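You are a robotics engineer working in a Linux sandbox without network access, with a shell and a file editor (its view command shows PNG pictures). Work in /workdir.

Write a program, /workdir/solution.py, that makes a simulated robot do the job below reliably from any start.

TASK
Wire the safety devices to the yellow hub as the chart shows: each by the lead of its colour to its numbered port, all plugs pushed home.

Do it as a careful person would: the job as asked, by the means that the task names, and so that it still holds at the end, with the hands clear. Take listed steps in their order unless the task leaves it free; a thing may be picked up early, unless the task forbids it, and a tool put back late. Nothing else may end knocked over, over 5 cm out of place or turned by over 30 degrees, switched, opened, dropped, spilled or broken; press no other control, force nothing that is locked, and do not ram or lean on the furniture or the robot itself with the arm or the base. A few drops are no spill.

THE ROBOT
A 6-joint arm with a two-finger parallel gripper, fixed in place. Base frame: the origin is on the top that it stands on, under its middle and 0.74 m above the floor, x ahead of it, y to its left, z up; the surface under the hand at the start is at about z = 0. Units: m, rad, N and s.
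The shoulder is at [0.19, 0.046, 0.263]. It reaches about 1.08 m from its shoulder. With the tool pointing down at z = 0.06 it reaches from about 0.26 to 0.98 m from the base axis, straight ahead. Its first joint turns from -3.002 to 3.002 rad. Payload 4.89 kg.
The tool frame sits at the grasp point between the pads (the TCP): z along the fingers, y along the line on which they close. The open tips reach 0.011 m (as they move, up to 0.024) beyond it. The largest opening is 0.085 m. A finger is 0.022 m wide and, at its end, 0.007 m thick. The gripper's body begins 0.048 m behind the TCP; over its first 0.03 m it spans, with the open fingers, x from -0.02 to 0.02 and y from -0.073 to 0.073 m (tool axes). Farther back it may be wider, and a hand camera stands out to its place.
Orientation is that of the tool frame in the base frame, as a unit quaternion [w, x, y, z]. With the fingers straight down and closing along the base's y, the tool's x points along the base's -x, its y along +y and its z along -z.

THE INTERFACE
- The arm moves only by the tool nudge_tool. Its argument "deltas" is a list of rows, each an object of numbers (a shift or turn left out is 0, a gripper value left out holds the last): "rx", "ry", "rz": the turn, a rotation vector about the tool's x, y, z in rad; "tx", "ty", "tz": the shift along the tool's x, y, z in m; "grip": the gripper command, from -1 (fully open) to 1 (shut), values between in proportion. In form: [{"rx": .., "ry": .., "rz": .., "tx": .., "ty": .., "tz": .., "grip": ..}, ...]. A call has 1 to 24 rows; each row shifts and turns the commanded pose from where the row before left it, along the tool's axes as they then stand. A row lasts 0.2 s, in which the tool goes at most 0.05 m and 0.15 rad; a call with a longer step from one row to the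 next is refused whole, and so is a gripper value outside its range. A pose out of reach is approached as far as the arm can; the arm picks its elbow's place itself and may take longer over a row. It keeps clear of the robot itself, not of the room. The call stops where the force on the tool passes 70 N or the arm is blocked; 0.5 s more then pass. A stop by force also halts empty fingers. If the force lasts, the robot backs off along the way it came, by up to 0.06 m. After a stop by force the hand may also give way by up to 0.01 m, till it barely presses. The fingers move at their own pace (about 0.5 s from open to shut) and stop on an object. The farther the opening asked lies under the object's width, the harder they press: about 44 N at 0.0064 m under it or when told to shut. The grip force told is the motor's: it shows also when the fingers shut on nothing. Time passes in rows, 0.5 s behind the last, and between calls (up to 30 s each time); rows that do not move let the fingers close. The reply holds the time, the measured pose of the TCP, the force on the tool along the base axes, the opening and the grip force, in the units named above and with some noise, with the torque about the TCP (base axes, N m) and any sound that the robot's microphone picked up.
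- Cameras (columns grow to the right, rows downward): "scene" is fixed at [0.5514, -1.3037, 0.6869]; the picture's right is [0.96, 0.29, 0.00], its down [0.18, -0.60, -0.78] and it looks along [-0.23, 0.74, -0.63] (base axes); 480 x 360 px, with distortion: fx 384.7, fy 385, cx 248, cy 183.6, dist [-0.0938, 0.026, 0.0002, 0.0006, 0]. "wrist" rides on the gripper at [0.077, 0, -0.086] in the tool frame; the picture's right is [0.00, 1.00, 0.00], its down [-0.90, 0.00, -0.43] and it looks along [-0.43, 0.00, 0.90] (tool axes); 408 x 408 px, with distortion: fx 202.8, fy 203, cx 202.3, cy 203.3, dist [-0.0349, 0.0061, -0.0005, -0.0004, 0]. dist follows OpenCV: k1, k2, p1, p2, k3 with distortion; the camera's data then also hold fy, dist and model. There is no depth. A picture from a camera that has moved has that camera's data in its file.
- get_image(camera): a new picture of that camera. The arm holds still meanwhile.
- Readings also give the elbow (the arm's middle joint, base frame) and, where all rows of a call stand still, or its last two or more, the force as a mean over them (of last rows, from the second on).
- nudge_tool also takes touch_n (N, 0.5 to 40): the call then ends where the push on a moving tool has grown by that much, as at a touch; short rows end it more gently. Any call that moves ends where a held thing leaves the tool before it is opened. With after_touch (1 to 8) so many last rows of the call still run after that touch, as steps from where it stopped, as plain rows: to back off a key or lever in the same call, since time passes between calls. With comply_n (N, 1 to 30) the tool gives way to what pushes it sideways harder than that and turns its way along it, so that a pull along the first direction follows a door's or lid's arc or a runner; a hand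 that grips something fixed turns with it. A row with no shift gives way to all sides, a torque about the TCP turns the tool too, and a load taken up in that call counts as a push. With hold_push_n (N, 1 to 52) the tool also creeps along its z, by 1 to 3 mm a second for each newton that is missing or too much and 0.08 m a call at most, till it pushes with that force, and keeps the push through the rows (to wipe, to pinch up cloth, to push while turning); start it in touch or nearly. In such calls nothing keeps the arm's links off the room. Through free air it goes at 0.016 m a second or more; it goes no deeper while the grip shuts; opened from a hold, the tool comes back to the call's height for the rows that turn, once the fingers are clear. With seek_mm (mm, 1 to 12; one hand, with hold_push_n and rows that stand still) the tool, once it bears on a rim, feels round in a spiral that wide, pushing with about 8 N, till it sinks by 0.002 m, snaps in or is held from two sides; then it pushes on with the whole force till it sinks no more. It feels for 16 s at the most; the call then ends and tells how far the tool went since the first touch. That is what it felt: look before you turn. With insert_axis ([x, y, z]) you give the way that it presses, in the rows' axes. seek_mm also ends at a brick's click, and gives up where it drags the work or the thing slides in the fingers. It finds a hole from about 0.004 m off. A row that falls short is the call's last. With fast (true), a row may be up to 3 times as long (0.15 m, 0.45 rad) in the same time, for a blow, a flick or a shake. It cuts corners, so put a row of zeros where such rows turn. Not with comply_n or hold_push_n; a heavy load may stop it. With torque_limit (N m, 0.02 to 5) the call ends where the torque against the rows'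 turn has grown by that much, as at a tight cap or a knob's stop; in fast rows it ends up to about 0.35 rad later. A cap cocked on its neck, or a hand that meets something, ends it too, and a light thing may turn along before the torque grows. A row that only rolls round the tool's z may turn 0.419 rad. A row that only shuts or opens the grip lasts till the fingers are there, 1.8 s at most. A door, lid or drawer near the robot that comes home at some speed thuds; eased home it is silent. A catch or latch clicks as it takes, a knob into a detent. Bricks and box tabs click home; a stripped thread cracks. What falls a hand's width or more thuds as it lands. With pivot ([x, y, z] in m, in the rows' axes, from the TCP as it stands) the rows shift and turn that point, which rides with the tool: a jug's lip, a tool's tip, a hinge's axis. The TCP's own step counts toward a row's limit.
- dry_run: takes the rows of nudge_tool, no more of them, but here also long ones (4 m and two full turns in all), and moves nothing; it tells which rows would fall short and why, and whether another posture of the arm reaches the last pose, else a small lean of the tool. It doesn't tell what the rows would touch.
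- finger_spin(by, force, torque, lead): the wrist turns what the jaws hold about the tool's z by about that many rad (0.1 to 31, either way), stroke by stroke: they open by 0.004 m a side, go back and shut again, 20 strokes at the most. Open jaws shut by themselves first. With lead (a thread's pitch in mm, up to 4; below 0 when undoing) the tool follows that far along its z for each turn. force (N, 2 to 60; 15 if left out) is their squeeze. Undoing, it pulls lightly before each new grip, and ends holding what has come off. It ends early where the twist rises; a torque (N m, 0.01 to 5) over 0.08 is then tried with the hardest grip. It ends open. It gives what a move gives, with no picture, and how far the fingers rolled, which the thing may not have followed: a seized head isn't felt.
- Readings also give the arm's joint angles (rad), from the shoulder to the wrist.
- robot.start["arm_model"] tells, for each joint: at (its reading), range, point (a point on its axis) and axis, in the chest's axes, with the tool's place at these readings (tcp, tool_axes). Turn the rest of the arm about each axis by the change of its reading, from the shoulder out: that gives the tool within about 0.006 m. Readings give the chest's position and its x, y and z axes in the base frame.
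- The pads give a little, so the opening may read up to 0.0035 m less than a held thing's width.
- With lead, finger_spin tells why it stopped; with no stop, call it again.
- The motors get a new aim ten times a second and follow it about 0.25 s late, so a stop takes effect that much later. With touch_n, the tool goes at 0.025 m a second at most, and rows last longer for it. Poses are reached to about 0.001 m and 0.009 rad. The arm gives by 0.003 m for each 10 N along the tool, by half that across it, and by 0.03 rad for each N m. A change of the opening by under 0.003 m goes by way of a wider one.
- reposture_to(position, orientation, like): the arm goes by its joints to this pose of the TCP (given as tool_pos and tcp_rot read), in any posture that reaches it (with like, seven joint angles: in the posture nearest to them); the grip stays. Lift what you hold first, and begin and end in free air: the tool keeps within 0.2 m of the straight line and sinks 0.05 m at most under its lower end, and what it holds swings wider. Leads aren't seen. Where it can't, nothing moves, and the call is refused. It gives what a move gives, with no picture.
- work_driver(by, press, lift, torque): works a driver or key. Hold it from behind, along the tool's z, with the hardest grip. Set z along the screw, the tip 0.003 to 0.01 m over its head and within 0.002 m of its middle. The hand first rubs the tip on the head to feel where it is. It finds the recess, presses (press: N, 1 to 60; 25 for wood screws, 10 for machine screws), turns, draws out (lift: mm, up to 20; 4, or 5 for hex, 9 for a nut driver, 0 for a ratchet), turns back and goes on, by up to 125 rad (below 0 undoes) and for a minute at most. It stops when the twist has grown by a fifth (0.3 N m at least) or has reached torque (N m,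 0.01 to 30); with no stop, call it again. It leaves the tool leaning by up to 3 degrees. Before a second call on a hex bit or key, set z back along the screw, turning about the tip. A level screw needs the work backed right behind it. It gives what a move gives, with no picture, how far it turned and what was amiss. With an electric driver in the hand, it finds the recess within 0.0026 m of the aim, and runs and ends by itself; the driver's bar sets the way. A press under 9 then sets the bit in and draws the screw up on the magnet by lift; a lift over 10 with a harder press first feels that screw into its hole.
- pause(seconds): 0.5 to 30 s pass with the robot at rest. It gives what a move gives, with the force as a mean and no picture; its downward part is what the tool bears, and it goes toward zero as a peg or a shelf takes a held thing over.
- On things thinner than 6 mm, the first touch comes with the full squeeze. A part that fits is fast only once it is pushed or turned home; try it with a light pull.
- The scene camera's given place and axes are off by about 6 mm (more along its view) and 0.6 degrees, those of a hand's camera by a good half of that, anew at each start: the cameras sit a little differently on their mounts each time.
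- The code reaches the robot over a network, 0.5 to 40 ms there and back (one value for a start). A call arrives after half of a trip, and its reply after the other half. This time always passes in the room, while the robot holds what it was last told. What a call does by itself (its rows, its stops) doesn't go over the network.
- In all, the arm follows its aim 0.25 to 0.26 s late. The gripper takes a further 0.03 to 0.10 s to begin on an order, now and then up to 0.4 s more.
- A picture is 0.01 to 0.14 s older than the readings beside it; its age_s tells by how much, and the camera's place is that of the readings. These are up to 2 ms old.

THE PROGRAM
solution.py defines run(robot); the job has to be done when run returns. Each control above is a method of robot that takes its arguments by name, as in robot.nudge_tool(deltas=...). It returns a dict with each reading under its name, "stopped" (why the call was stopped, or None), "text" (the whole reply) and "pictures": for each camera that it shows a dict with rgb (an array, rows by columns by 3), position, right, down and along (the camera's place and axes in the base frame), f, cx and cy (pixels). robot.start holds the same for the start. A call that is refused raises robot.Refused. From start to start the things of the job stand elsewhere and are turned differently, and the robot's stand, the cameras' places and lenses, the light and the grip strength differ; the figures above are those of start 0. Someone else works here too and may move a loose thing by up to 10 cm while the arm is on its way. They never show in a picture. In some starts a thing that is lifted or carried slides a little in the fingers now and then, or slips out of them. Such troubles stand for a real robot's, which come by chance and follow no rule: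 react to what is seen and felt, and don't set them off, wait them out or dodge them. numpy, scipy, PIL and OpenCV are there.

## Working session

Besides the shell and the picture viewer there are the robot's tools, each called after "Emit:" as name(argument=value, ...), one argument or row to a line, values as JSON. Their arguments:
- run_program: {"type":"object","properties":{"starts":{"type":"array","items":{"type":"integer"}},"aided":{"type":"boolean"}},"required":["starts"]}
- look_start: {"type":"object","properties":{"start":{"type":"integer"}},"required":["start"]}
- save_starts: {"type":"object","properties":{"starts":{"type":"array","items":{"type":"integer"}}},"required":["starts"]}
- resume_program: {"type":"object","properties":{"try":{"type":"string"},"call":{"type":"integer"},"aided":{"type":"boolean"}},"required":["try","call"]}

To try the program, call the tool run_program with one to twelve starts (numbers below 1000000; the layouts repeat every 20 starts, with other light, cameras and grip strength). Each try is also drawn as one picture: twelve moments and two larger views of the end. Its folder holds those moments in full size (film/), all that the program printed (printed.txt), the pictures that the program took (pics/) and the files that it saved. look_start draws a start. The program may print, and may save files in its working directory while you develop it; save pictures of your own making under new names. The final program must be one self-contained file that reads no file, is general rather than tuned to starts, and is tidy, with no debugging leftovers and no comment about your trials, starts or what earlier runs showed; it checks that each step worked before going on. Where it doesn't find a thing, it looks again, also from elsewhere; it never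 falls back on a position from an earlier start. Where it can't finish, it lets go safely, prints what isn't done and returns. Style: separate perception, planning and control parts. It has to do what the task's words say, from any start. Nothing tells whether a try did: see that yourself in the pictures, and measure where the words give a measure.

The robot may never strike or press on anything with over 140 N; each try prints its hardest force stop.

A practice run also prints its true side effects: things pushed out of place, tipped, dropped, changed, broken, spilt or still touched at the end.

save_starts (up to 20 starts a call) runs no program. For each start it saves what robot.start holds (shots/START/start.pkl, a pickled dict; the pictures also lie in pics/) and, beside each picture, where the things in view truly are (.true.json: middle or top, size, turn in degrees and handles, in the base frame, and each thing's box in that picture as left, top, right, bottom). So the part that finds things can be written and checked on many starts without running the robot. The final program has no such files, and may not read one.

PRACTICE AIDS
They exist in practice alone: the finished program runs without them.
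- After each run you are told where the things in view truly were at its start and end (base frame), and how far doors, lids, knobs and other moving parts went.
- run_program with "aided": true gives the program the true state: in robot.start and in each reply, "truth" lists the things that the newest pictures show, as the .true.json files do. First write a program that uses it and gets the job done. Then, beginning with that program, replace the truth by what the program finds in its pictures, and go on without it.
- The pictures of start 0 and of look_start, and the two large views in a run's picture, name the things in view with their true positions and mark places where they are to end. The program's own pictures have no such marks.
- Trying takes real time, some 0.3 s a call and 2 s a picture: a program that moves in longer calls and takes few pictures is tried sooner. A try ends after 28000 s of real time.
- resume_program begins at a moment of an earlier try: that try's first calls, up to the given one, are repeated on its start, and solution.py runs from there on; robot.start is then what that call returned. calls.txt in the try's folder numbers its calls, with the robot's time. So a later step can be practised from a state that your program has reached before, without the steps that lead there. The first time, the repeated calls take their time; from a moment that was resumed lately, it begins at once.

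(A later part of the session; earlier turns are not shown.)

View /workdir/tmp/show.png

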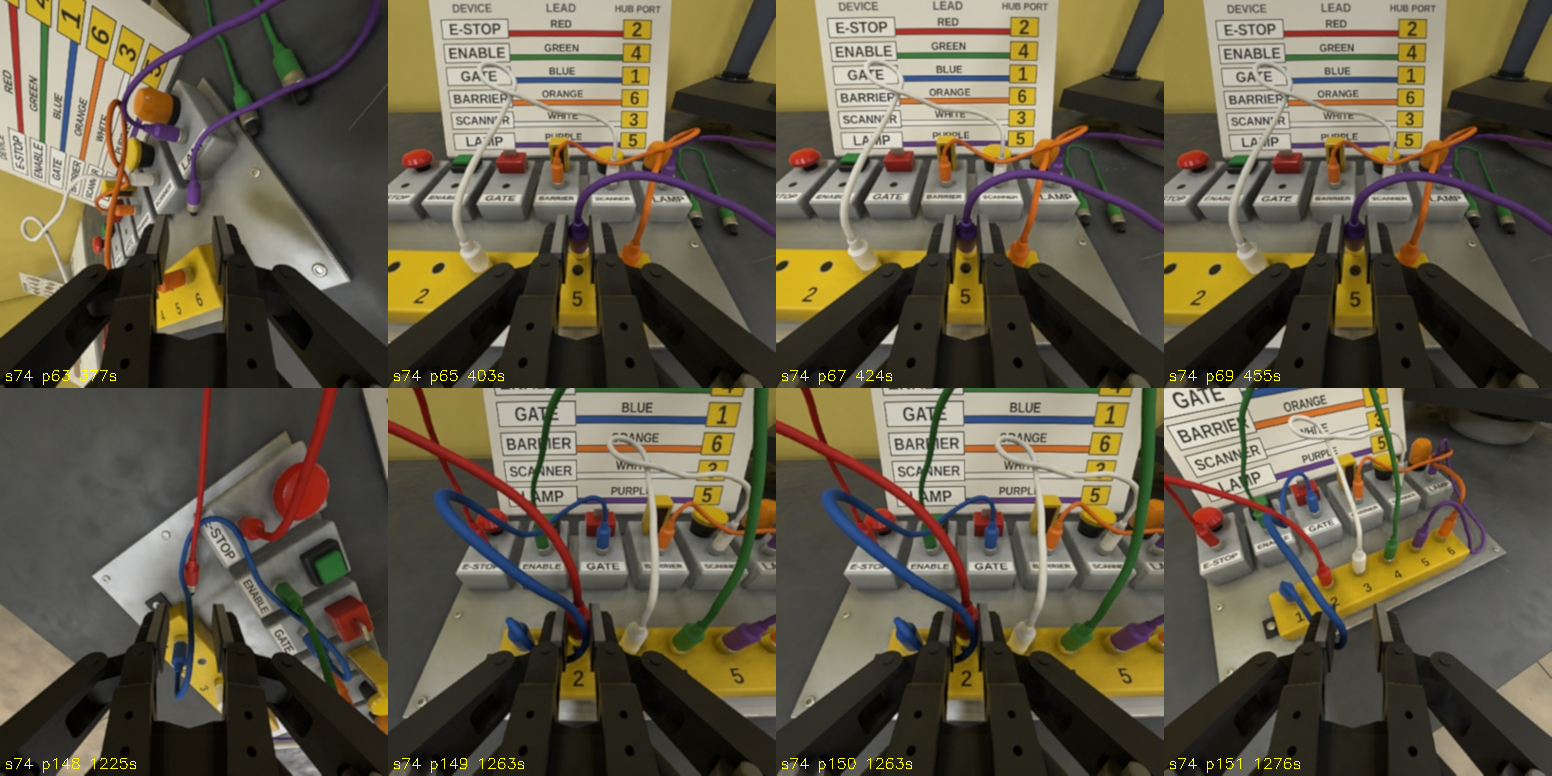

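```bash
cd /workdir; ls; wc -l src/*; cat src/d_control.py
```

```text
dev
pics
runs
shots
solution.py
src
start0
tmp
  175 src/a_geometry.py
  592 src/b_perception.py
  472 src/c_planning.py
  466 src/d_control.py
  328 src/e_job.py
 2033 total

# ======================================================================================
# Control
# ======================================================================================


class Setback(Exception):
    """A step did not work out; the job looks again and goes on."""


class Snagged(Setback):
    """The lead in the hand is caught in another."""


class Arm:
    """Moves the tool by absolute poses and keeps the latest readings and the sounds heard."""

    def __init__(self, robot):
        self.robot = robot
        self.sounds = Counter()
        self.mount, self.camera_offsets = np.zeros(6), []
        self.shut = False
        self.note(robot.start)

    def note(self, reply, commanded=None):
        """Takes in a reply. The aim that the next rows start from is only known to the robot, so
        it is estimated from what was commanded and what is measured."""
        w, x, y, z = reply["tcp_rot"]
        self.pose = Pose(np.array(reply["tool_pos"]), Rotation.from_quat([x, y, z, w]).as_matrix())
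        self.opening, self.force, self.reply = reply["opening"], np.array(reply["wrist_force"]), reply
        for line in reply["text"].splitlines():
            if line.startswith("heard"):
                self.sounds.update(re.findall("[a-z]+", line))
        self.aim = self.pose
        if commanded is not None and not reply["stopped"]:
            self.aim = Pose((self.pose.p + commanded.p) / 2,
                            commanded.R @ turn(turn_between(commanded.R, self.pose.R) / 2))
        return reply

    def nudge(self, rows, commanded=None, **options):
        try:
            reply = self.note(self.robot.nudge_tool(deltas=rows, **options), commanded)
        except self.robot.Refused as refusal:
            raise Setback(f"a move was refused: {refusal}")
        if "left the tool" in (reply["stopped"] or ""):
            raise Setback("the plug slipped out of the fingers")
        return reply

    def send(self, poses, opening=None, **options):
        """One call through the poses, which are a row apart."""
        rows, previous = [], self.aim
        for pose in poses:
            step = np.r_[previous.to_local(pose.p), turn_between(previous.R, pose.R)]
            rows.append(dict(zip(("tx", "ty", "tz", "rx", "ry", "rz"), map(float, step))))
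            previous = pose
        if opening is not None:
            self.shut = opening == 0
            rows[0]["grip"] = float(np.clip(1 - 2 * opening / 0.085, -1, 1))
        return self.nudge(rows, previous, **options)

    def move(self, *goals, step=0.04, opening=None, **options):
        """Goes through the goals. Returns False where a touch ended the move."""
        poses, previous = [], self.aim
        for goal in goals:
            poses += poses_between(previous, goal, step, min(0.13, 0.04 + 3 * step))
            previous = goal
        poses.append(previous)
        for chunk in np.array_split(np.arange(len(poses)), -(-len(poses) // 24)):
            if chunk[0]:
                self.aim = poses[chunk[0] - 1]
            reply = self.send([poses[i] for i in chunk], opening, **options)
            opening = None
            if reply["stopped"]:
                if "touch_n" in options:
                    return False
                raise Setback(f"the arm was {reply['stopped']}")
            wanted = poses[chunk[-1]]
            if (np.linalg.norm(self.pose.p - wanted.p) > 0.015
                    or np.linalg.norm(turn_between(self.pose.R, wanted.R)) > 0.08):
                self.aim = self.pose
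                raise Setback("the arm fell short of its goal")
        return True

    def creep(self, goal, step=0.004):
        """A short, slow move that ends at a touch. Returns whether it got through untouched."""
        self.aim = self.pose
        return self.move(goal, step=step, touch_n=4) and np.linalg.norm(self.force) < 3.5

    def feel_way(self, routes, limit=3.5):
        """Takes the first route on which nothing catches. Returns False, from the start, if there is none."""
        for route in routes:
            passed = [self.aim]
            for pose in route:
                if not self.move(pose, step=0.015, touch_n=limit):
                    log("caught", len(passed), self.force, self.reply["torque"])
                    break
                passed.append(pose)
            else:
                return True
            self.move(*passed[::-1], step=0.02)
        return False

    def grip(self, opening):
        self.send([self.aim], opening)

    def press_down(self, force, seek_mm=None):
        """Pushes straight down; with `seek_mm` it first feels for the socket."""
        options = {"seek_mm": seek_mm} if seek_mm else {}
        self.nudge([{"tx": 0.0}] * (3 if seek_mm else 6), hold_push_n=force,
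                   insert_axis=(self.pose.R.T @ -UP).tolist(), **options)

    def press_and_ease(self, travel):
        """Pushes down slowly and eases off again, so that the hand won't drop when the fingers open."""
        self.aim = start = self.pose
        through = self.move(start.shifted(-(travel + 0.006) * UP), step=0.001, touch_n=20)
        lowest, most = self.pose.p[2], self.force
        self.press_down(2)
        log("ease", through, round((lowest - start.p[2]) * 1000, 1), most, round((self.pose.p[2] - lowest) * 1000, 1), self.force)

    def picture(self, camera="wrist"):
        """A new view. The hand camera's place is tied to the tool's reading, which moves go by."""
        view = View(self.robot.get_image(camera=camera)["pictures"][camera])
        if camera == "wrist":
            self.camera_offsets.append(self.pose.to_base(CAMERA_MOUNT) - view.eye.p)
            view.eye = remounted(view.eye.shifted(np.median(self.camera_offsets, 0)), self.mount)
        return view


AJAR, NARROW = 0.024, 0.018
CARRY_HEIGHT = 0.13
SIDE_PITCH, TOP_PITCH = rad(70), rad(10)
# Strokes of the pin that push cables off a socket and over an edge: from and to, forwards and aside.
DEVICE_STROKES = 0.001 * np.array([[[-5, 0, 0], [38, 0, 0]], [[2, -17, 0], [2, 34, 0]]])
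PORT_STROKES = 0.001 * np.array([[[15, 0, 0], [-20, 0, 0]], [[0, -12, 0], [0, 12, 0]]])


class Fitter:
    """The moves of the work: going about, picking up, putting down, plugging in and pulling out."""

    def __init__(self, arm, bench):
        self.arm, self.bench = arm, bench
        self.held = None
        self.taken_at = None
        self.wary = False
        self.own_pops = 0
        self.unsettled = False

    # ---- Going about

    def shape(self, opening=0.0):
        hand = hand_spheres(max(self.arm.opening, opening))
        return hand if self.held is None else np.vstack([hand, plug_spheres(self.held)])

    def travel(self, goal, *then, opening=None, anchor=None):
        if self.held is not None and self.wary:
            return self.travel_by_feel(goal, then, anchor)
        for _ in range(2):
            way = self.bench.planner().way(self.arm.aim, goal, self.shape(opening or 0), anchor)
            if way is not None:
                return self.arm.move(*way, *then, opening=opening, step=0.04 if self.held is None else 0.03)
            self.lift()
        raise Setback("no free way for the arm")

    def travel_by_feel(self, goal, then, anchor):
        """Carries a plug out from among the loops of other leads without tearing at them."""
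        planner, hand = self.bench.planner(), self.shape()
        ways = [(start, planner.way(start, goal, hand, anchor)) for start in dodges(planner, hand, self.arm.aim, self.held)]
        routes = [[start, *way, *then] for start, way in ways if way is not None]
        log("wary", len(routes))
        if not any(self.arm.feel_way(routes, limit) for limit in (4, 5.5)):
            raise Snagged("the lead is caught in another")

    def views_from(self, poses):
        views = []
        for pose in sorted(poses, key=lambda pose: np.linalg.norm(pose.p - self.arm.pose.p)):
            self.travel(pose)
            views.append(self.arm.picture())
        return views

    def lift(self):
        """Takes the hand up, as near to the carrying height as the arm gets."""
        planner, hand, start = self.bench.planner(), self.shape(), self.arm.aim.backed(0.03)
        radius = np.hypot(*(start.p - SHOULDER)[:2])
        inward = unit((start.p - SHOULDER) * [1, 1, 0]) * np.sign(0.6 - radius)
        for part, shift in itertools.product((1, 0.6, 0.3), (0, 0.04, 0.08)):
            top = start.shifted(part * max(CARRY_HEIGHT - start.p[2], 0) * UP + shift * inward)
            if planner.clearance(top, hand) > 0.01 and planner.is_free(start, top, hand, 0.01):
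                return self.arm.move(start, top, step=0.025)
        return self.arm.move(start, step=0.02)

    def leave_loops(self):
        routes = ways_out(self.bench.planner(), self.shape(), self.arm.aim)
        if not any(self.arm.feel_way(routes, limit) for limit in (3.5, 7, 30)):
            raise Setback("a lead holds the hand back")

    def let_go(self):
        """Opens the fingers and takes the hand away."""
        arm, bench = self.arm, self.bench
        self.held = None
        if arm.shut:
            arm.grip(max(AJAR, arm.opening + 0.008))
        if min(np.linalg.norm(seated_plug(bench.place(port)).middle - arm.pose.p) for port in PORTS) < 0.035:
            back = next((back for back in (0.06, 0.045) if posture_for(arm.aim.backed(back))), 0.03)
            arm.move(arm.aim.backed(back), step=0.025)
        elif bench.is_among_loops(arm.pose.p):
            self.leave_loops()
        else:
            self.lift()

    # ---- Picking up and putting down

    def is_holding(self):
        return 0.0115 < self.arm.opening < 0.0165

    def take(self, lead, plug, grasp):
        """Grips the plug, which the open fingers are over, and lifts it."""
        arm = self.arm
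        pose = grasp.pose.shifted((plug.middle - grasp.plug.middle) * [1, 1, 0])
        centred = pose.shifted(pose.to_local(plug.middle)[1] * pose.R[:, 1])
        arm.move(pose.backed(0.014), step=0.02)
        around = (self.sink(pose, grasp.margin) or self.sink_narrowly(centred, grasp)
                  or self.slide_in(centred, plug, grasp.margin) and lies_still(arm.picture(), plug, lead.colour))
        log_grasp(self, grasp, pose)
        if not around:
            raise Setback("the fingers did not get around the plug")
        arm.grip(0)
        on_cable = np.linalg.norm(arm.pose.to_base([0, 0, FINGER_END]) - plug.tip) > 0.05
        if not (self.is_holding() or on_cable and 0.002 < arm.opening < 0.0165):
            raise Setback(f"the grip failed {arm.opening}")
        self.held, self.taken_at = in_hand(plug, arm.pose), arm.pose
        self.wary = self.bench.is_among_loops(plug.middle)
        self.lift()
        if not (self.is_holding() or on_cable):
            raise Setback(f"the plug did not come up with the fingers {arm.opening}")

    def sink(self, pose, margin):
        """Lowers the fingers to the pose. Returns whether they got deep enough for a grip."""
        arm = self.arm
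        if arm.creep(pose):
            return True
        log("touched", arm.pose.to_local(pose.p), arm.force)
        if arm.pose.to_local(pose.p)[2] > max(margin - 0.003, 0.001):
            return False
        return arm.move(arm.pose.backed(0.0012), step=0.004)

    def sink_narrowly(self, pose, grasp):
        """Where a finger has landed on something: comes down close beside the plug; if that is no
        better and the thing is as low as a cable, opens on it to roll it away and comes once more."""
        arm = self.arm
        for raking in (False, True):
            if raking and arm.pose.to_local(pose.p)[2] > 0.009:
                break
            log("rake" if raking else "narrow")
            if raking:
                arm.move(arm.pose.backed(-0.001), step=0.004)
                arm.grip(grasp.opening + 0.01)
            arm.move(pose.backed(0.018), step=0.008)
            arm.grip(NARROW)
            if self.sink(pose, grasp.margin):
                return True
        return False

    def slide_in(self, pose, plug, margin):
        """Comes down beyond the plug's tip and slides along it, which pushes back what lies beside it."""
        arm, planner, hand = self.arm, self.bench.planner(), hand_spheres(NARROW)
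        end = pose.shifted(0.002 * UP)
        for ahead in (0.055, 0.08):
            start = end.shifted(ahead * unit(plug.axis * [1, 1, 0]))
            way = poses_between(start, end, 0.01, 1) + [start, start.backed(0.03)]
            if min(planner.clearance(passed, hand) for passed in way) < 0:
                log("no slide")
                continue
            arm.move(Pose(arm.aim.p, pose.R).backed(0.03 - arm.aim.to_local(pose.p)[2]), start.backed(0.03),
                     start.backed(0.016), step=0.015, opening=NARROW + 0.001)
            if self.sink(start, margin):
                arm.move(arm.aim.shifted(end.p - start.p), step=0.005, touch_n=10)
                log("slid", (arm.pose.to_local(end.p) * 1000).round(1), arm.force)
                return np.linalg.norm(arm.pose.p - end.p) < 0.005 and self.sink(pose, margin)
        return False

    def put_down(self, lead, views=()):
        arm, bench = self.arm, self.bench
        pose = resting_pose(bench.planner(), arm.pose, self.held, self.shape(), bench.anchor(lead), views)
        if pose is None:
            raise Setback("no place to put the plug down")
        self.travel(pose.shifted(0.06 * UP), pose.shifted(0.015 * UP), anchor=bench.anchor(lead))
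        arm.creep(pose)
        bench.last_seen[lead] = arm.pose.to_base(self.held.middle)
        log("put down", bench.board.to_local(bench.last_seen[lead]))
        self.let_go()

    def set_aside(self, lead):
        """Gets rid of the held plug after a setback: in a good place if the lead allows."""
        if self.arm.pose.p[2] < CARRY_HEIGHT - 0.01:
            self.arm.move(self.arm.aim.shifted(0.02 * UP), step=0.01)
            self.lift()
        try:
            self.put_down(lead)
        except Snagged:
            self.put_back(lead)

    def put_back(self, lead):
        """Returns what the fingers hold to where they took it."""
        self.held = None
        self.travel(self.taken_at.backed(0.05), anchor=self.bench.anchor(lead))
        self.arm.creep(self.taken_at.backed(0.012), step=0.008)
        self.let_go()

    # ---- Plugging in and pulling out

    def plug_in(self, lead, socket):
        """Inserts the held plug, which is over the socket; the open fingers stay around it."""
        arm, bench = self.arm, self.bench
        self.unsettled, snaps = True, arm.sounds["snap"]
        for attempt, seek in enumerate((4, 6, 9)):
            pose = upright_over(bench.place(socket), self.held, bench.back)
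            arm.move(pose.shifted(0.012 * UP), step=0.015)
            if not self.is_holding():
                raise Setback("the plug is no longer between the fingers")
            log_held(self)
            if self.held.axis[2] < 0.75 and has_turned(arm.picture(), arm.pose, self.held, lead.colour):
                raise Setback("the plug has turned between the fingers")
            if attempt:
                self.sweep(socket, pose, -1 if attempt == 2 else 1)
            arm.press_down(20, seek)
            log_push(self, pose, arm.sounds["snap"] > snaps)
            if arm.sounds["snap"] > snaps or pose.p[2] - arm.pose.p[2] > 0.005:
                arm.press_and_ease(0.002)
                log("firm", round((arm.pose.p[2] - pose.p[2]) * 1000, 1), arm.sounds["snap"] > snaps)
                if arm.sounds["snap"] == snaps:
                    self.press_anew(socket)
            if arm.sounds["snap"] > snaps:
                bench.seated[socket] = lead
                self.held, self.unsettled = None, False
                return arm.grip(AJAR)
            arm.move(arm.aim.shifted(0.018 * UP), step=0.006)
        raise Setback("the plug did not go in")

    def sweep(self, socket, pose, way):
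        """Strokes across the socket with the held plug's pin; `pose` has its tip on the socket."""
        arm = self.arm
        log("sweep")
        strokes = (PORT_STROKES if socket in PORTS else DEVICE_STROKES) * [1, way * np.sign(SOCKETS[socket][1]), 1]
        for stroke in strokes[::way]:
            start, end = (pose.shifted(self.bench.board.R @ shift + 0.002 * UP) for shift in stroke)
            arm.move(start.shifted(0.012 * UP), step=0.012)
            arm.move(start, end, step=0.006, touch_n=12)
            arm.move(arm.aim.shifted(0.012 * UP), step=0.012)
        arm.move(pose.shifted(0.012 * UP), step=0.012)

    def press_anew(self, socket):
        """Takes a fresh grip on a plug that stands partly in the socket and pushes it home."""
        arm, place = self.arm, self.bench.place(socket) + 0.003 * UP
        pitch = np.arccos(-arm.pose.R[2, 2])
        self.held = None
        arm.grip(0.02)
        arm.creep(around_seated(place, self.bench.back, pitch))
        self.grip_seated(place)
        before = arm.pose
        arm.press_down(20, 1)
        arm.press_and_ease(0.008)
        log("anew", round((arm.pose.p[2] - before.p[2]) * 1000, 1))

    def come_around(self, socket, height=0.0):
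        """Brings the open fingers around a seated plug: at the hub from the front, else from above.
        Where cables are in the way it comes again, narrower and more firmly."""
        arm, place = self.arm, self.bench.place(socket) + height * UP
        pitch, slack = (SIDE_PITCH, 0.003) if socket in PORTS else (TOP_PITCH, 0.01)
        pose = around_seated(place, self.bench.back, pitch)
        self.travel(pose.backed(HOVER), opening=AJAR)
        for opening, limit in ((AJAR, 6), (NARROW + 0.001, 14)):
            if arm.move(pose.backed(0.025), step=0.015, opening=opening, touch_n=limit):
                arm.move(pose, step=0.005, touch_n=limit)
            log("around", socket, (arm.pose.to_local(pose.p) * 1000).round(1), arm.force)
            if np.linalg.norm(arm.pose.p - pose.p) < slack:
                return
            arm.move(pose.backed(0.05), step=0.015)
        raise Setback("the fingers did not get around the seated plug")

    def grip_seated(self, place):
        self.arm.grip(0)
        if not self.is_holding():
            raise Setback("the seated plug was not gripped")
        self.held = in_hand(seated_plug(place), self.arm.pose)

    def push_home(self, socket, height):
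        """Pushes down a plug that stands in the socket."""
        self.come_around(socket, height)
        self.grip_seated(self.bench.place(socket) + height * UP)
        self.held = None
        before = self.arm.pose
        self.arm.press_and_ease(height + 0.002)
        log("home", socket, round(height * 1000, 1), round((self.arm.pose.p[2] - before.p[2]) * 1000, 1))
        self.let_go()

    def pull_out(self, socket):
        """Draws the seated plug that the fingers are around."""
        arm = self.arm
        self.unsettled, pops = True, arm.sounds["pop"]
        self.grip_seated(self.bench.place(socket))
        self.taken_at, self.wary = arm.pose.shifted(0.03 * UP), True
        arm.move(self.taken_at, step=0.005)
        if not self.is_holding():
            self.held = None
            raise Setback("the fingers slid off the seated plug")
        self.own_pops += arm.sounds["pop"] > pops
        del self.bench.seated[socket]

    def plug_into_port(self, lead, port):
        """Carries the plug, which is held crosswise, to the port and inserts it."""
        bench = self.bench
        pose = upright_over(bench.place(port), self.held, bench.back)
        entries = [pose.shifted(ahead * bench.board.R[:, 0] + 0.05 * UP) for ahead in (0.05, 0.025, 0)]
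        entry = next((entry for entry in entries if posture_for(entry) is not None), entries[-1])
        self.travel(entry, pose.shifted(0.025 * UP), anchor=bench.anchor(lead))
        self.plug_in(lead, port)

    def carry_to_device(self, lead, insist):
        """Carries the plug, which is held from above, over the lead's device. Returns whether it got there."""
        arm, bench = self.arm, self.bench
        pose = upright_over(bench.place(lead.device), self.held, bench.back)
        start = arm.aim.shifted((pose.p[2] - arm.aim.p[2]) * UP)
        routes = []
        for height, aside in ((0.05, 0), (0.1, 0), (0.07, 0.05), (0.07, -0.05)):
            middle = Pose((start.p + pose.p) / 2 + aside * bench.board.R[:, 1], pose.R)
            routes.append([way.shifted(height * UP) for way in ([start, middle, pose] if aside else [start, pose])])
        return arm.feel_way(routes) or (insist and arm.move(*routes[0], step=0.015))

    def swing_around(self, port, pitch):
        """Swings the open fingers about the plug in the port."""
        pitches = np.linspace(np.arccos(-self.arm.pose.R[2, 2]), pitch, 5)[1:]
        self.arm.move(*[around_seated(self.bench.place(port), self.bench.back, p) for p in pitches], step=0.02)

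    def move_to_device(self, lead, port):
        """Takes a grip from above on the plug in the port and moves it to the device. Where a cable holds
        the hand back, it returns the plug and comes anew."""
        self.unsettled = True
        for attempt in range(3):
            if np.linalg.norm(seated_plug(self.bench.place(port)).middle - self.arm.pose.p) > 0.035:
                self.come_around(port)
            self.swing_around(port, TOP_PITCH)
            self.pull_out(port)
            if self.carry_to_device(lead, insist=attempt == 2):
                break
            log("return to port")
            self.plug_in(lead, port)
            self.swing_around(port, SIDE_PITCH)
            self.let_go()
        self.plug_in(lead, lead.device)
        self.let_go()

    def lay_out_again(self, lead):
        """Lifts the lead by its device plug, so that its other end comes down in front of the hub."""
        log("lay out again")
        arm, bench = self.arm, self.bench
        self.come_around(lead.device)
        self.pull_out(lead.device)
        spot = Pose(bench.board.to_base([0.09, 0.17 * np.sign(SOCKETS[lead.device][1]), 0]), arm.aim.R)
        top = next((spot.shifted(height * UP) for height in (0.44, 0.4, 0.36, 0.3)
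                    if posture_for(spot.shifted(height * UP))), spot.shifted(0.25 * UP))
        above = arm.aim.backed(0.11)
        if arm.feel_way([[above, top]], 6):
            arm.move(spot.shifted(0.2 * UP), above, step=0.015)
            bench.last_seen[lead] = spot.p
        self.plug_in(lead, lead.device)
        self.let_go()
```

```bash
cd /workdir; cat src/e_job.py
```

```text
# ======================================================================================
# The job
# ======================================================================================

ROUNDS = 4
TRIES = 12
WELL_SEEN, BARELY_SEEN = 0.77, 0.68
# Heights above home at which a plug may be, and surely is, not fully in.
SUSPECT, PROUD = 0.0017, 0.0042


class NotFound(Setback):
    """No plug of the lead was found that can be gripped."""


class Job:
    """Looks, decides on the next step, has it done and checks the outcome."""

    def __init__(self, robot):
        self.arm, self.bench = Arm(robot), Bench()
        self.fitter = Fitter(self.arm, self.bench)
        self.failed_grasps, self.failed_places = [], defaultdict(list)
        self.staying, self.postponed = set(), set()
        self.raised = []

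    # ---- Getting to know the bench

    def survey(self):
        self.find_the_board()
        self.read_the_chart()
        bench = self.bench
        for spot in bench.board.to_base(SEARCH_SPOTS[:2]):
            views = self.views_of(spot, 0.4)
            for lead in bench.leads:
                plugs = [] if lead in bench.last_seen else self.loose_plugs(lead, views)
                if plugs and plugs[0].quality > WELL_SEEN:
                    bench.last_seen[lead] = np.mean([plug.middle for plug in plugs], 0)

    def find_the_board(self):
        arm, start = self.arm, self.arm.pose
        for swing, camera in itertools.product((0, 0.4, -0.25, 0.8), ("scene", "wrist")):
            ahead = turn(swing * UP) @ ((start.p - SHOULDER) * [1, 1, 0])
            lookout = Pose(SHOULDER * [1, 1, 0] + ahead + 0.36 * UP, turn(swing * UP) @ start.R)
            try:
                arm.move(arm.aim.shifted(max(0, 0.36 - arm.aim.p[2]) * UP), lookout, opening=AJAR)
                arm.mount, self.bench.board = np.zeros(6), find_board(arm.picture(camera))
                if self.bench.board is not None and self.measure_the_board():
                    return
            except Setback as setback:
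                log("SETBACK", setback)
        self.bench.board = None
        raise Setback("the hub was not found")

    def measure_the_board(self):
        """Finds the sockets' exact places. Returns whether the views agree on them."""
        bench, look = self.bench, self.fitter.views_from
        views = look([looking_at(bench.board.to_base([-0.09, 0, 0.04]), 0.36, bench.back, 0.55)])
        bench.board = snap_to_sockets(views[0], find_board(views[0]) or bench.board)
        for distance, swing, pitch in ((0.25, 0.7, 0.55), (0.25, 0, 1.05), (0.25, -0.7, 0.55), (0.24, 0, 0.05)):
            views += look([looking_at(bench.board.to_base([-0.04, 0, 0.04]), distance, bench.back + swing, pitch)])
        bench.board, self.arm.mount, agreement = calibrate(views, bench.board)
        log("board", bench.board.p, np.degrees(bench.board.yaw), self.arm.mount, agreement)
        return agreement > 0.5

    def read_the_chart(self):
        """Reads the chart, from further places as long as the reading is in doubt."""
        bench, readings = self.bench, Counter()
        for distance, swing, pitch in ((0.38, 0, 0.95), (0.35, 0.3, 0.85), (0.35, -0.3, 0.85), (0.45, 0, 0.7)):
            pose = looking_at(bench.board.to_base([-0.3, 0, 0.11]), distance, bench.back + swing, pitch)
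            if bench.planner().clearance(pose, self.fitter.shape()) < 0.01:
                continue
            view, = self.fitter.views_from([pose])
            chart = find_chart(view, bench.board)
            if chart is not None:
                leads, margin = read_chart(view, chart)
                log("chart", bench.board.to_local(chart.p), margin, [tuple(lead) for lead in leads])
                bench.chart = chart
                readings[tuple(leads)] += margin
                if readings[tuple(leads)] > 0.08:
                    break
        if not readings:
            raise Setback("the chart was not found")
        bench.leads = readings.most_common(1)[0][0]

    # ---- Finding a plug

    def views_of(self, target, distance):
        try:
            return self.fitter.views_from(pair_of_views(self.bench.planner(), self.fitter.shape(), target, distance))
        except Setback:
            return []

    def loose_plugs(self, lead, views):
        """The lead's plugs in these views that are in no socket; they count less where a pick has failed."""
        bench = self.bench
        seats = [seated_plug(bench.place(socket)).middle for socket in bench.seated]
        plugs = [plug._replace(quality=plug.quality - 0.05 * sum(
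                     np.linalg.norm(place - plug.middle) < 0.015 for place in self.failed_places[lead]))
                 for plug in find_plugs(views, bench.board, bench.chart, lead.colour)
                 if all(np.linalg.norm(seat - plug.middle) > 0.014 for seat in seats)]
        plugs = sorted(plugs, key=lambda plug: -plug.quality)[:2 - len(bench.sockets_of(lead))]
        plugs = [plug for plug in plugs if plug.quality > max(BARELY_SEEN, plugs[0].quality - 0.12)]
        log_plugs(self, lead, views, plugs)
        return plugs

    def locate(self, lead):
        """Looks where the lead should be, then elsewhere. Returns a grasp of a loose plug and the views."""
        bench, options = self.bench, []
        for target, distance in bench.places_to_search(lead):
            views = self.views_of(target, distance)
            plugs = self.loose_plugs(lead, views)
            grasp, _ = choose_grasp(bench.planner(), plugs, views, self.failed_grasps)
            if grasp is not None:
                options.append((grasp, views, np.mean([plug.middle for plug in plugs], 0)))
            sure = [plug for plug in plugs if plug.quality > WELL_SEEN]
            if sure and (grasp is not None or len(sure) + len(bench.sockets_of(lead)) == 2):
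                break
        if not options:
            raise NotFound("no loose plug was seen that can be gripped")
        grasp, views, bench.last_seen[lead] = max(options, key=lambda option: option[0].plug.quality)
        return grasp, views

    def look_closely(self, lead, plug, views):
        """The plug as these views show it, and how well the last of them agrees."""
        sights = [PlugSight(view, lead.colour) for view in views]
        plug = refine_plug(sights, self.bench.board, plug.numbers)
        return plug, sights[-1].score(plug.numbers[None])[0]

    def pick_up(self, lead):
        """Finds a loose plug of the lead and lifts it. Returns it as it lay, if the grip serves for a
        port; otherwise it is laid down in a better place."""
        fitter = self.fitter
        if self.bench.sockets_of(lead) and len(self.failed_places[lead]) >= 4:
            raise NotFound("the loose plug could not be picked up")
        grasp, wide = self.locate(lead)
        self.failed_places[lead].append(grasp.plug.middle)
        close = fitter.views_from(close_views(self.bench.planner(), fitter.shape(), grasp.pose))
        plug, _ = self.look_closely(lead, grasp.plug, close)
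        log_plugs(self, lead, close, [plug])
        if plug.quality < 0.62:
            raise Setback("the plug is not where it seemed to be")
        grasp, for_port = choose_grasp(self.bench.planner(), [plug], wide + close, self.failed_grasps)
        if grasp is None:
            raise NotFound("the plug lies where it can't be gripped")
        self.failed_grasps.append(grasp.pose)
        fitter.travel(grasp.pose.backed(HOVER), opening=grasp.opening)
        plug, agreement = self.look_closely(lead, plug, close + [self.arm.picture()])
        log_plugs(self, lead, [0, 0, 0], [plug], agreement)
        if agreement < 0.55 or np.linalg.norm(plug.middle - grasp.plug.middle) > 0.005:
            raise Setback("the plug is no longer where it was seen")
        fitter.take(lead, plug, grasp)
        self.failed_grasps.pop()
        self.failed_places[lead].clear()
        if for_port:
            return plug
        fitter.put_down(lead, wide + close)
        return None

    # ---- Checking

    def check_seats(self):
        """Looks which plugs are in their sockets. Returns how far each stands above home."""
        bench, heights = self.bench, {}
        target = bench.board.to_base([-0.05, 0, 0.06])
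        views = self.fitter.views_from([looking_at(target, 0.25, bench.back + swing, pitch)
                                        for swing, pitch in ((-0.45, 0.95), (0, 1.1), (0.45, 0.95))])
        for socket, lead in {**dict(bench.goals()), **bench.seated}.items():
            quality, height = fit_seated(views, bench.place(socket), lead.colour)
            known = socket in bench.seated
            if known or quality > 0.5:
                log("seat", lead.colour, socket, known, round(quality, 2), round(height * 1000, 1))
            if known and quality > (0.55 if lead.colour == "white" else 0.48):
                heights[socket] = height
            elif known:
                del bench.seated[socket]
                bench.last_seen[lead] = bench.place(socket)
            elif quality > 0.65 and len(bench.sockets_of(lead)) < 2:
                bench.seated[socket] = lead
                heights[socket] = max(height, PROUD)
        self.fitter.own_pops, self.fitter.unsettled = self.arm.sounds["pop"], False
        return heights

    def settle(self, least):
        """Pushes home the plugs that seem to stand at least this much too high, and looks again."""
        pushed = set()
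        for tries_left in reversed(range(5)):
            heights = self.check_seats()
            self.raised = [socket for socket in sorted(heights, reverse=True)
                           if heights[socket] >= (PROUD if socket in pushed else least)]
            if not (self.raised and tries_left):
                break
            pushed.update(socket for socket in self.raised if self.attempt(self.fitter.push_home, socket, heights[socket]))

    # ---- The steps

    def port_for(self, lead, plug):
        """The port for the held plug. A lead that lies across from its device is first put into its own
        port for good, since its loose end would otherwise be dragged in between hub and devices."""
        bench = self.bench
        if lead.device in bench.seated:
            return lead.port
        if lead.port not in bench.seated and bench.lies_across(lead, plug) and len(bench.spare_ports(lead)) > 1:
            self.staying.add(lead)
            return lead.port
        return bench.spare_ports(lead)[0]

    def advance(self, lead):
        """Does the next step of a lead."""
        bench, fitter = self.bench, self.fitter
        log("==", lead.colour, bench.sockets_of(lead))
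        if lead.device not in bench.seated:
            ports = sorted(bench.sockets_of(lead), key=lambda port: port == lead.port)
            if ports and not (ports == [lead.port] and lead in self.staying and bench.spare_ports(lead)):
                return self.serve_device(lead, ports[0])
        if not bench.spare_ports(lead):
            raise Setback("no port is free")
        try:
            plug = self.pick_up(lead)
        except NotFound as setback:
            log("NOTFOUND", setback)
            return self.bring_out(lead)
        if plug is None:
            return None
        port = self.port_for(lead, plug)
        try:
            fitter.plug_into_port(lead, port)
        except Snagged as setback:
            log("SNAGGED", setback)
            fitter.put_back(lead)
            return self.bring_out(lead)
        if lead.device in bench.seated or (port == lead.port and lead in self.staying):
            return fitter.let_go()
        return self.serve_device(lead, port)

    def serve_device(self, lead, port):
        """Moves the plug from the port to the device, and sees to it that the loose end can be had."""
        self.fitter.move_to_device(lead, port)
        if len(self.bench.sockets_of(lead)) == 1:
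            try:
                if not self.bench.is_among_loops(self.locate(lead)[0].plug.middle, 0.135):
                    return
            except NotFound as setback:
                log("NOTFOUND", setback)
            self.bring_out(lead)

    def bring_out(self, lead):
        """Shifts a lead whose loose end can't be had by means of its other end."""
        self.failed_places[lead].clear()
        self.settle(PROUD)
        sockets = self.bench.sockets_of(lead)
        if sockets == [lead.device]:
            self.fitter.lay_out_again(lead)
        elif sockets == [lead.port]:
            self.staying.discard(lead)
        elif not sockets:
            self.postponed.add(lead)

    def free_the_hand(self, lead):
        """Puts down what the hand holds after a setback, and takes the hand away."""
        arm, fitter = self.arm, self.fitter
        try:
            if fitter.held is not None and fitter.is_holding():
                return fitter.set_aside(lead)
            if fitter.held is not None:
                self.bench.last_seen[lead] = arm.pose.p * [1, 1, 0]
                if arm.opening > 0.002:
                    return fitter.put_back(lead)
        except Setback as setback:
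            log("SETBACK2", setback)
        try:
            fitter.let_go()
        except Setback as setback:
            log("SETBACK3", setback)

    def attempt(self, step, *arguments, lead=None):
        """Does a step. Returns whether it worked; if not, the hand is free again."""
        try:
            step(*arguments)
            return True
        except Setback as setback:
            log("SETBACK", setback)
            self.free_the_hand(lead)
            return False

    def fill(self, socket, lead):
        """Gets the lead into the socket, moving on any other that is in it, or gives up for this round."""
        for _ in range(TRIES):
            if self.bench.seated.get(socket) == lead or lead in self.postponed:
                break
            mover = self.bench.seated.get(socket, lead)
            self.attempt(self.advance, mover, lead=mover)
            if self.fitter.unsettled or self.arm.sounds["pop"] > self.fitter.own_pops:
                self.attempt(self.settle, PROUD)

    def wire(self):
        """Goes through the goals in rounds. In the first, no loop is closed over a device that still waits."""
        bench = self.bench
        for first in [True] + [False] * (ROUNDS - 1):
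            self.postponed.clear()
            self.failed_places.clear()
            for socket, lead in bench.goals():
                if not (first and socket in PORTS and bench.device_waits_beside(lead)):
                    self.fill(socket, lead)
            if self.attempt(self.settle, SUSPECT) and not bench.open_goals():
                break

    def finish(self):
        """Takes the hand clear and tells what is not done."""
        bench = self.bench
        if bench.board is not None:
            self.attempt(self.fitter.travel, Pose(bench.board.to_base([0.13, 0, 0.3]), tool_axes(bench.back, 0.5)))
        for socket, lead in bench.goals():
            name = f"port {socket + 1}" if socket in PORTS else DEVICES[DEVICE_SOCKETS.index(socket)]
            if bench.seated.get(socket) != lead:
                print(f"Not done: the {lead.colour} lead is not plugged into {name}.")
            elif socket in self.raised:
                print(f"Not done: the {lead.colour} plug in {name} may not be fully home.")


def run(robot):
    job = Job(robot)
    try:
        job.survey()
        job.wire()
    except Setback as setback:
        print(f"Not done: {setback}.")
    job.finish()
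```

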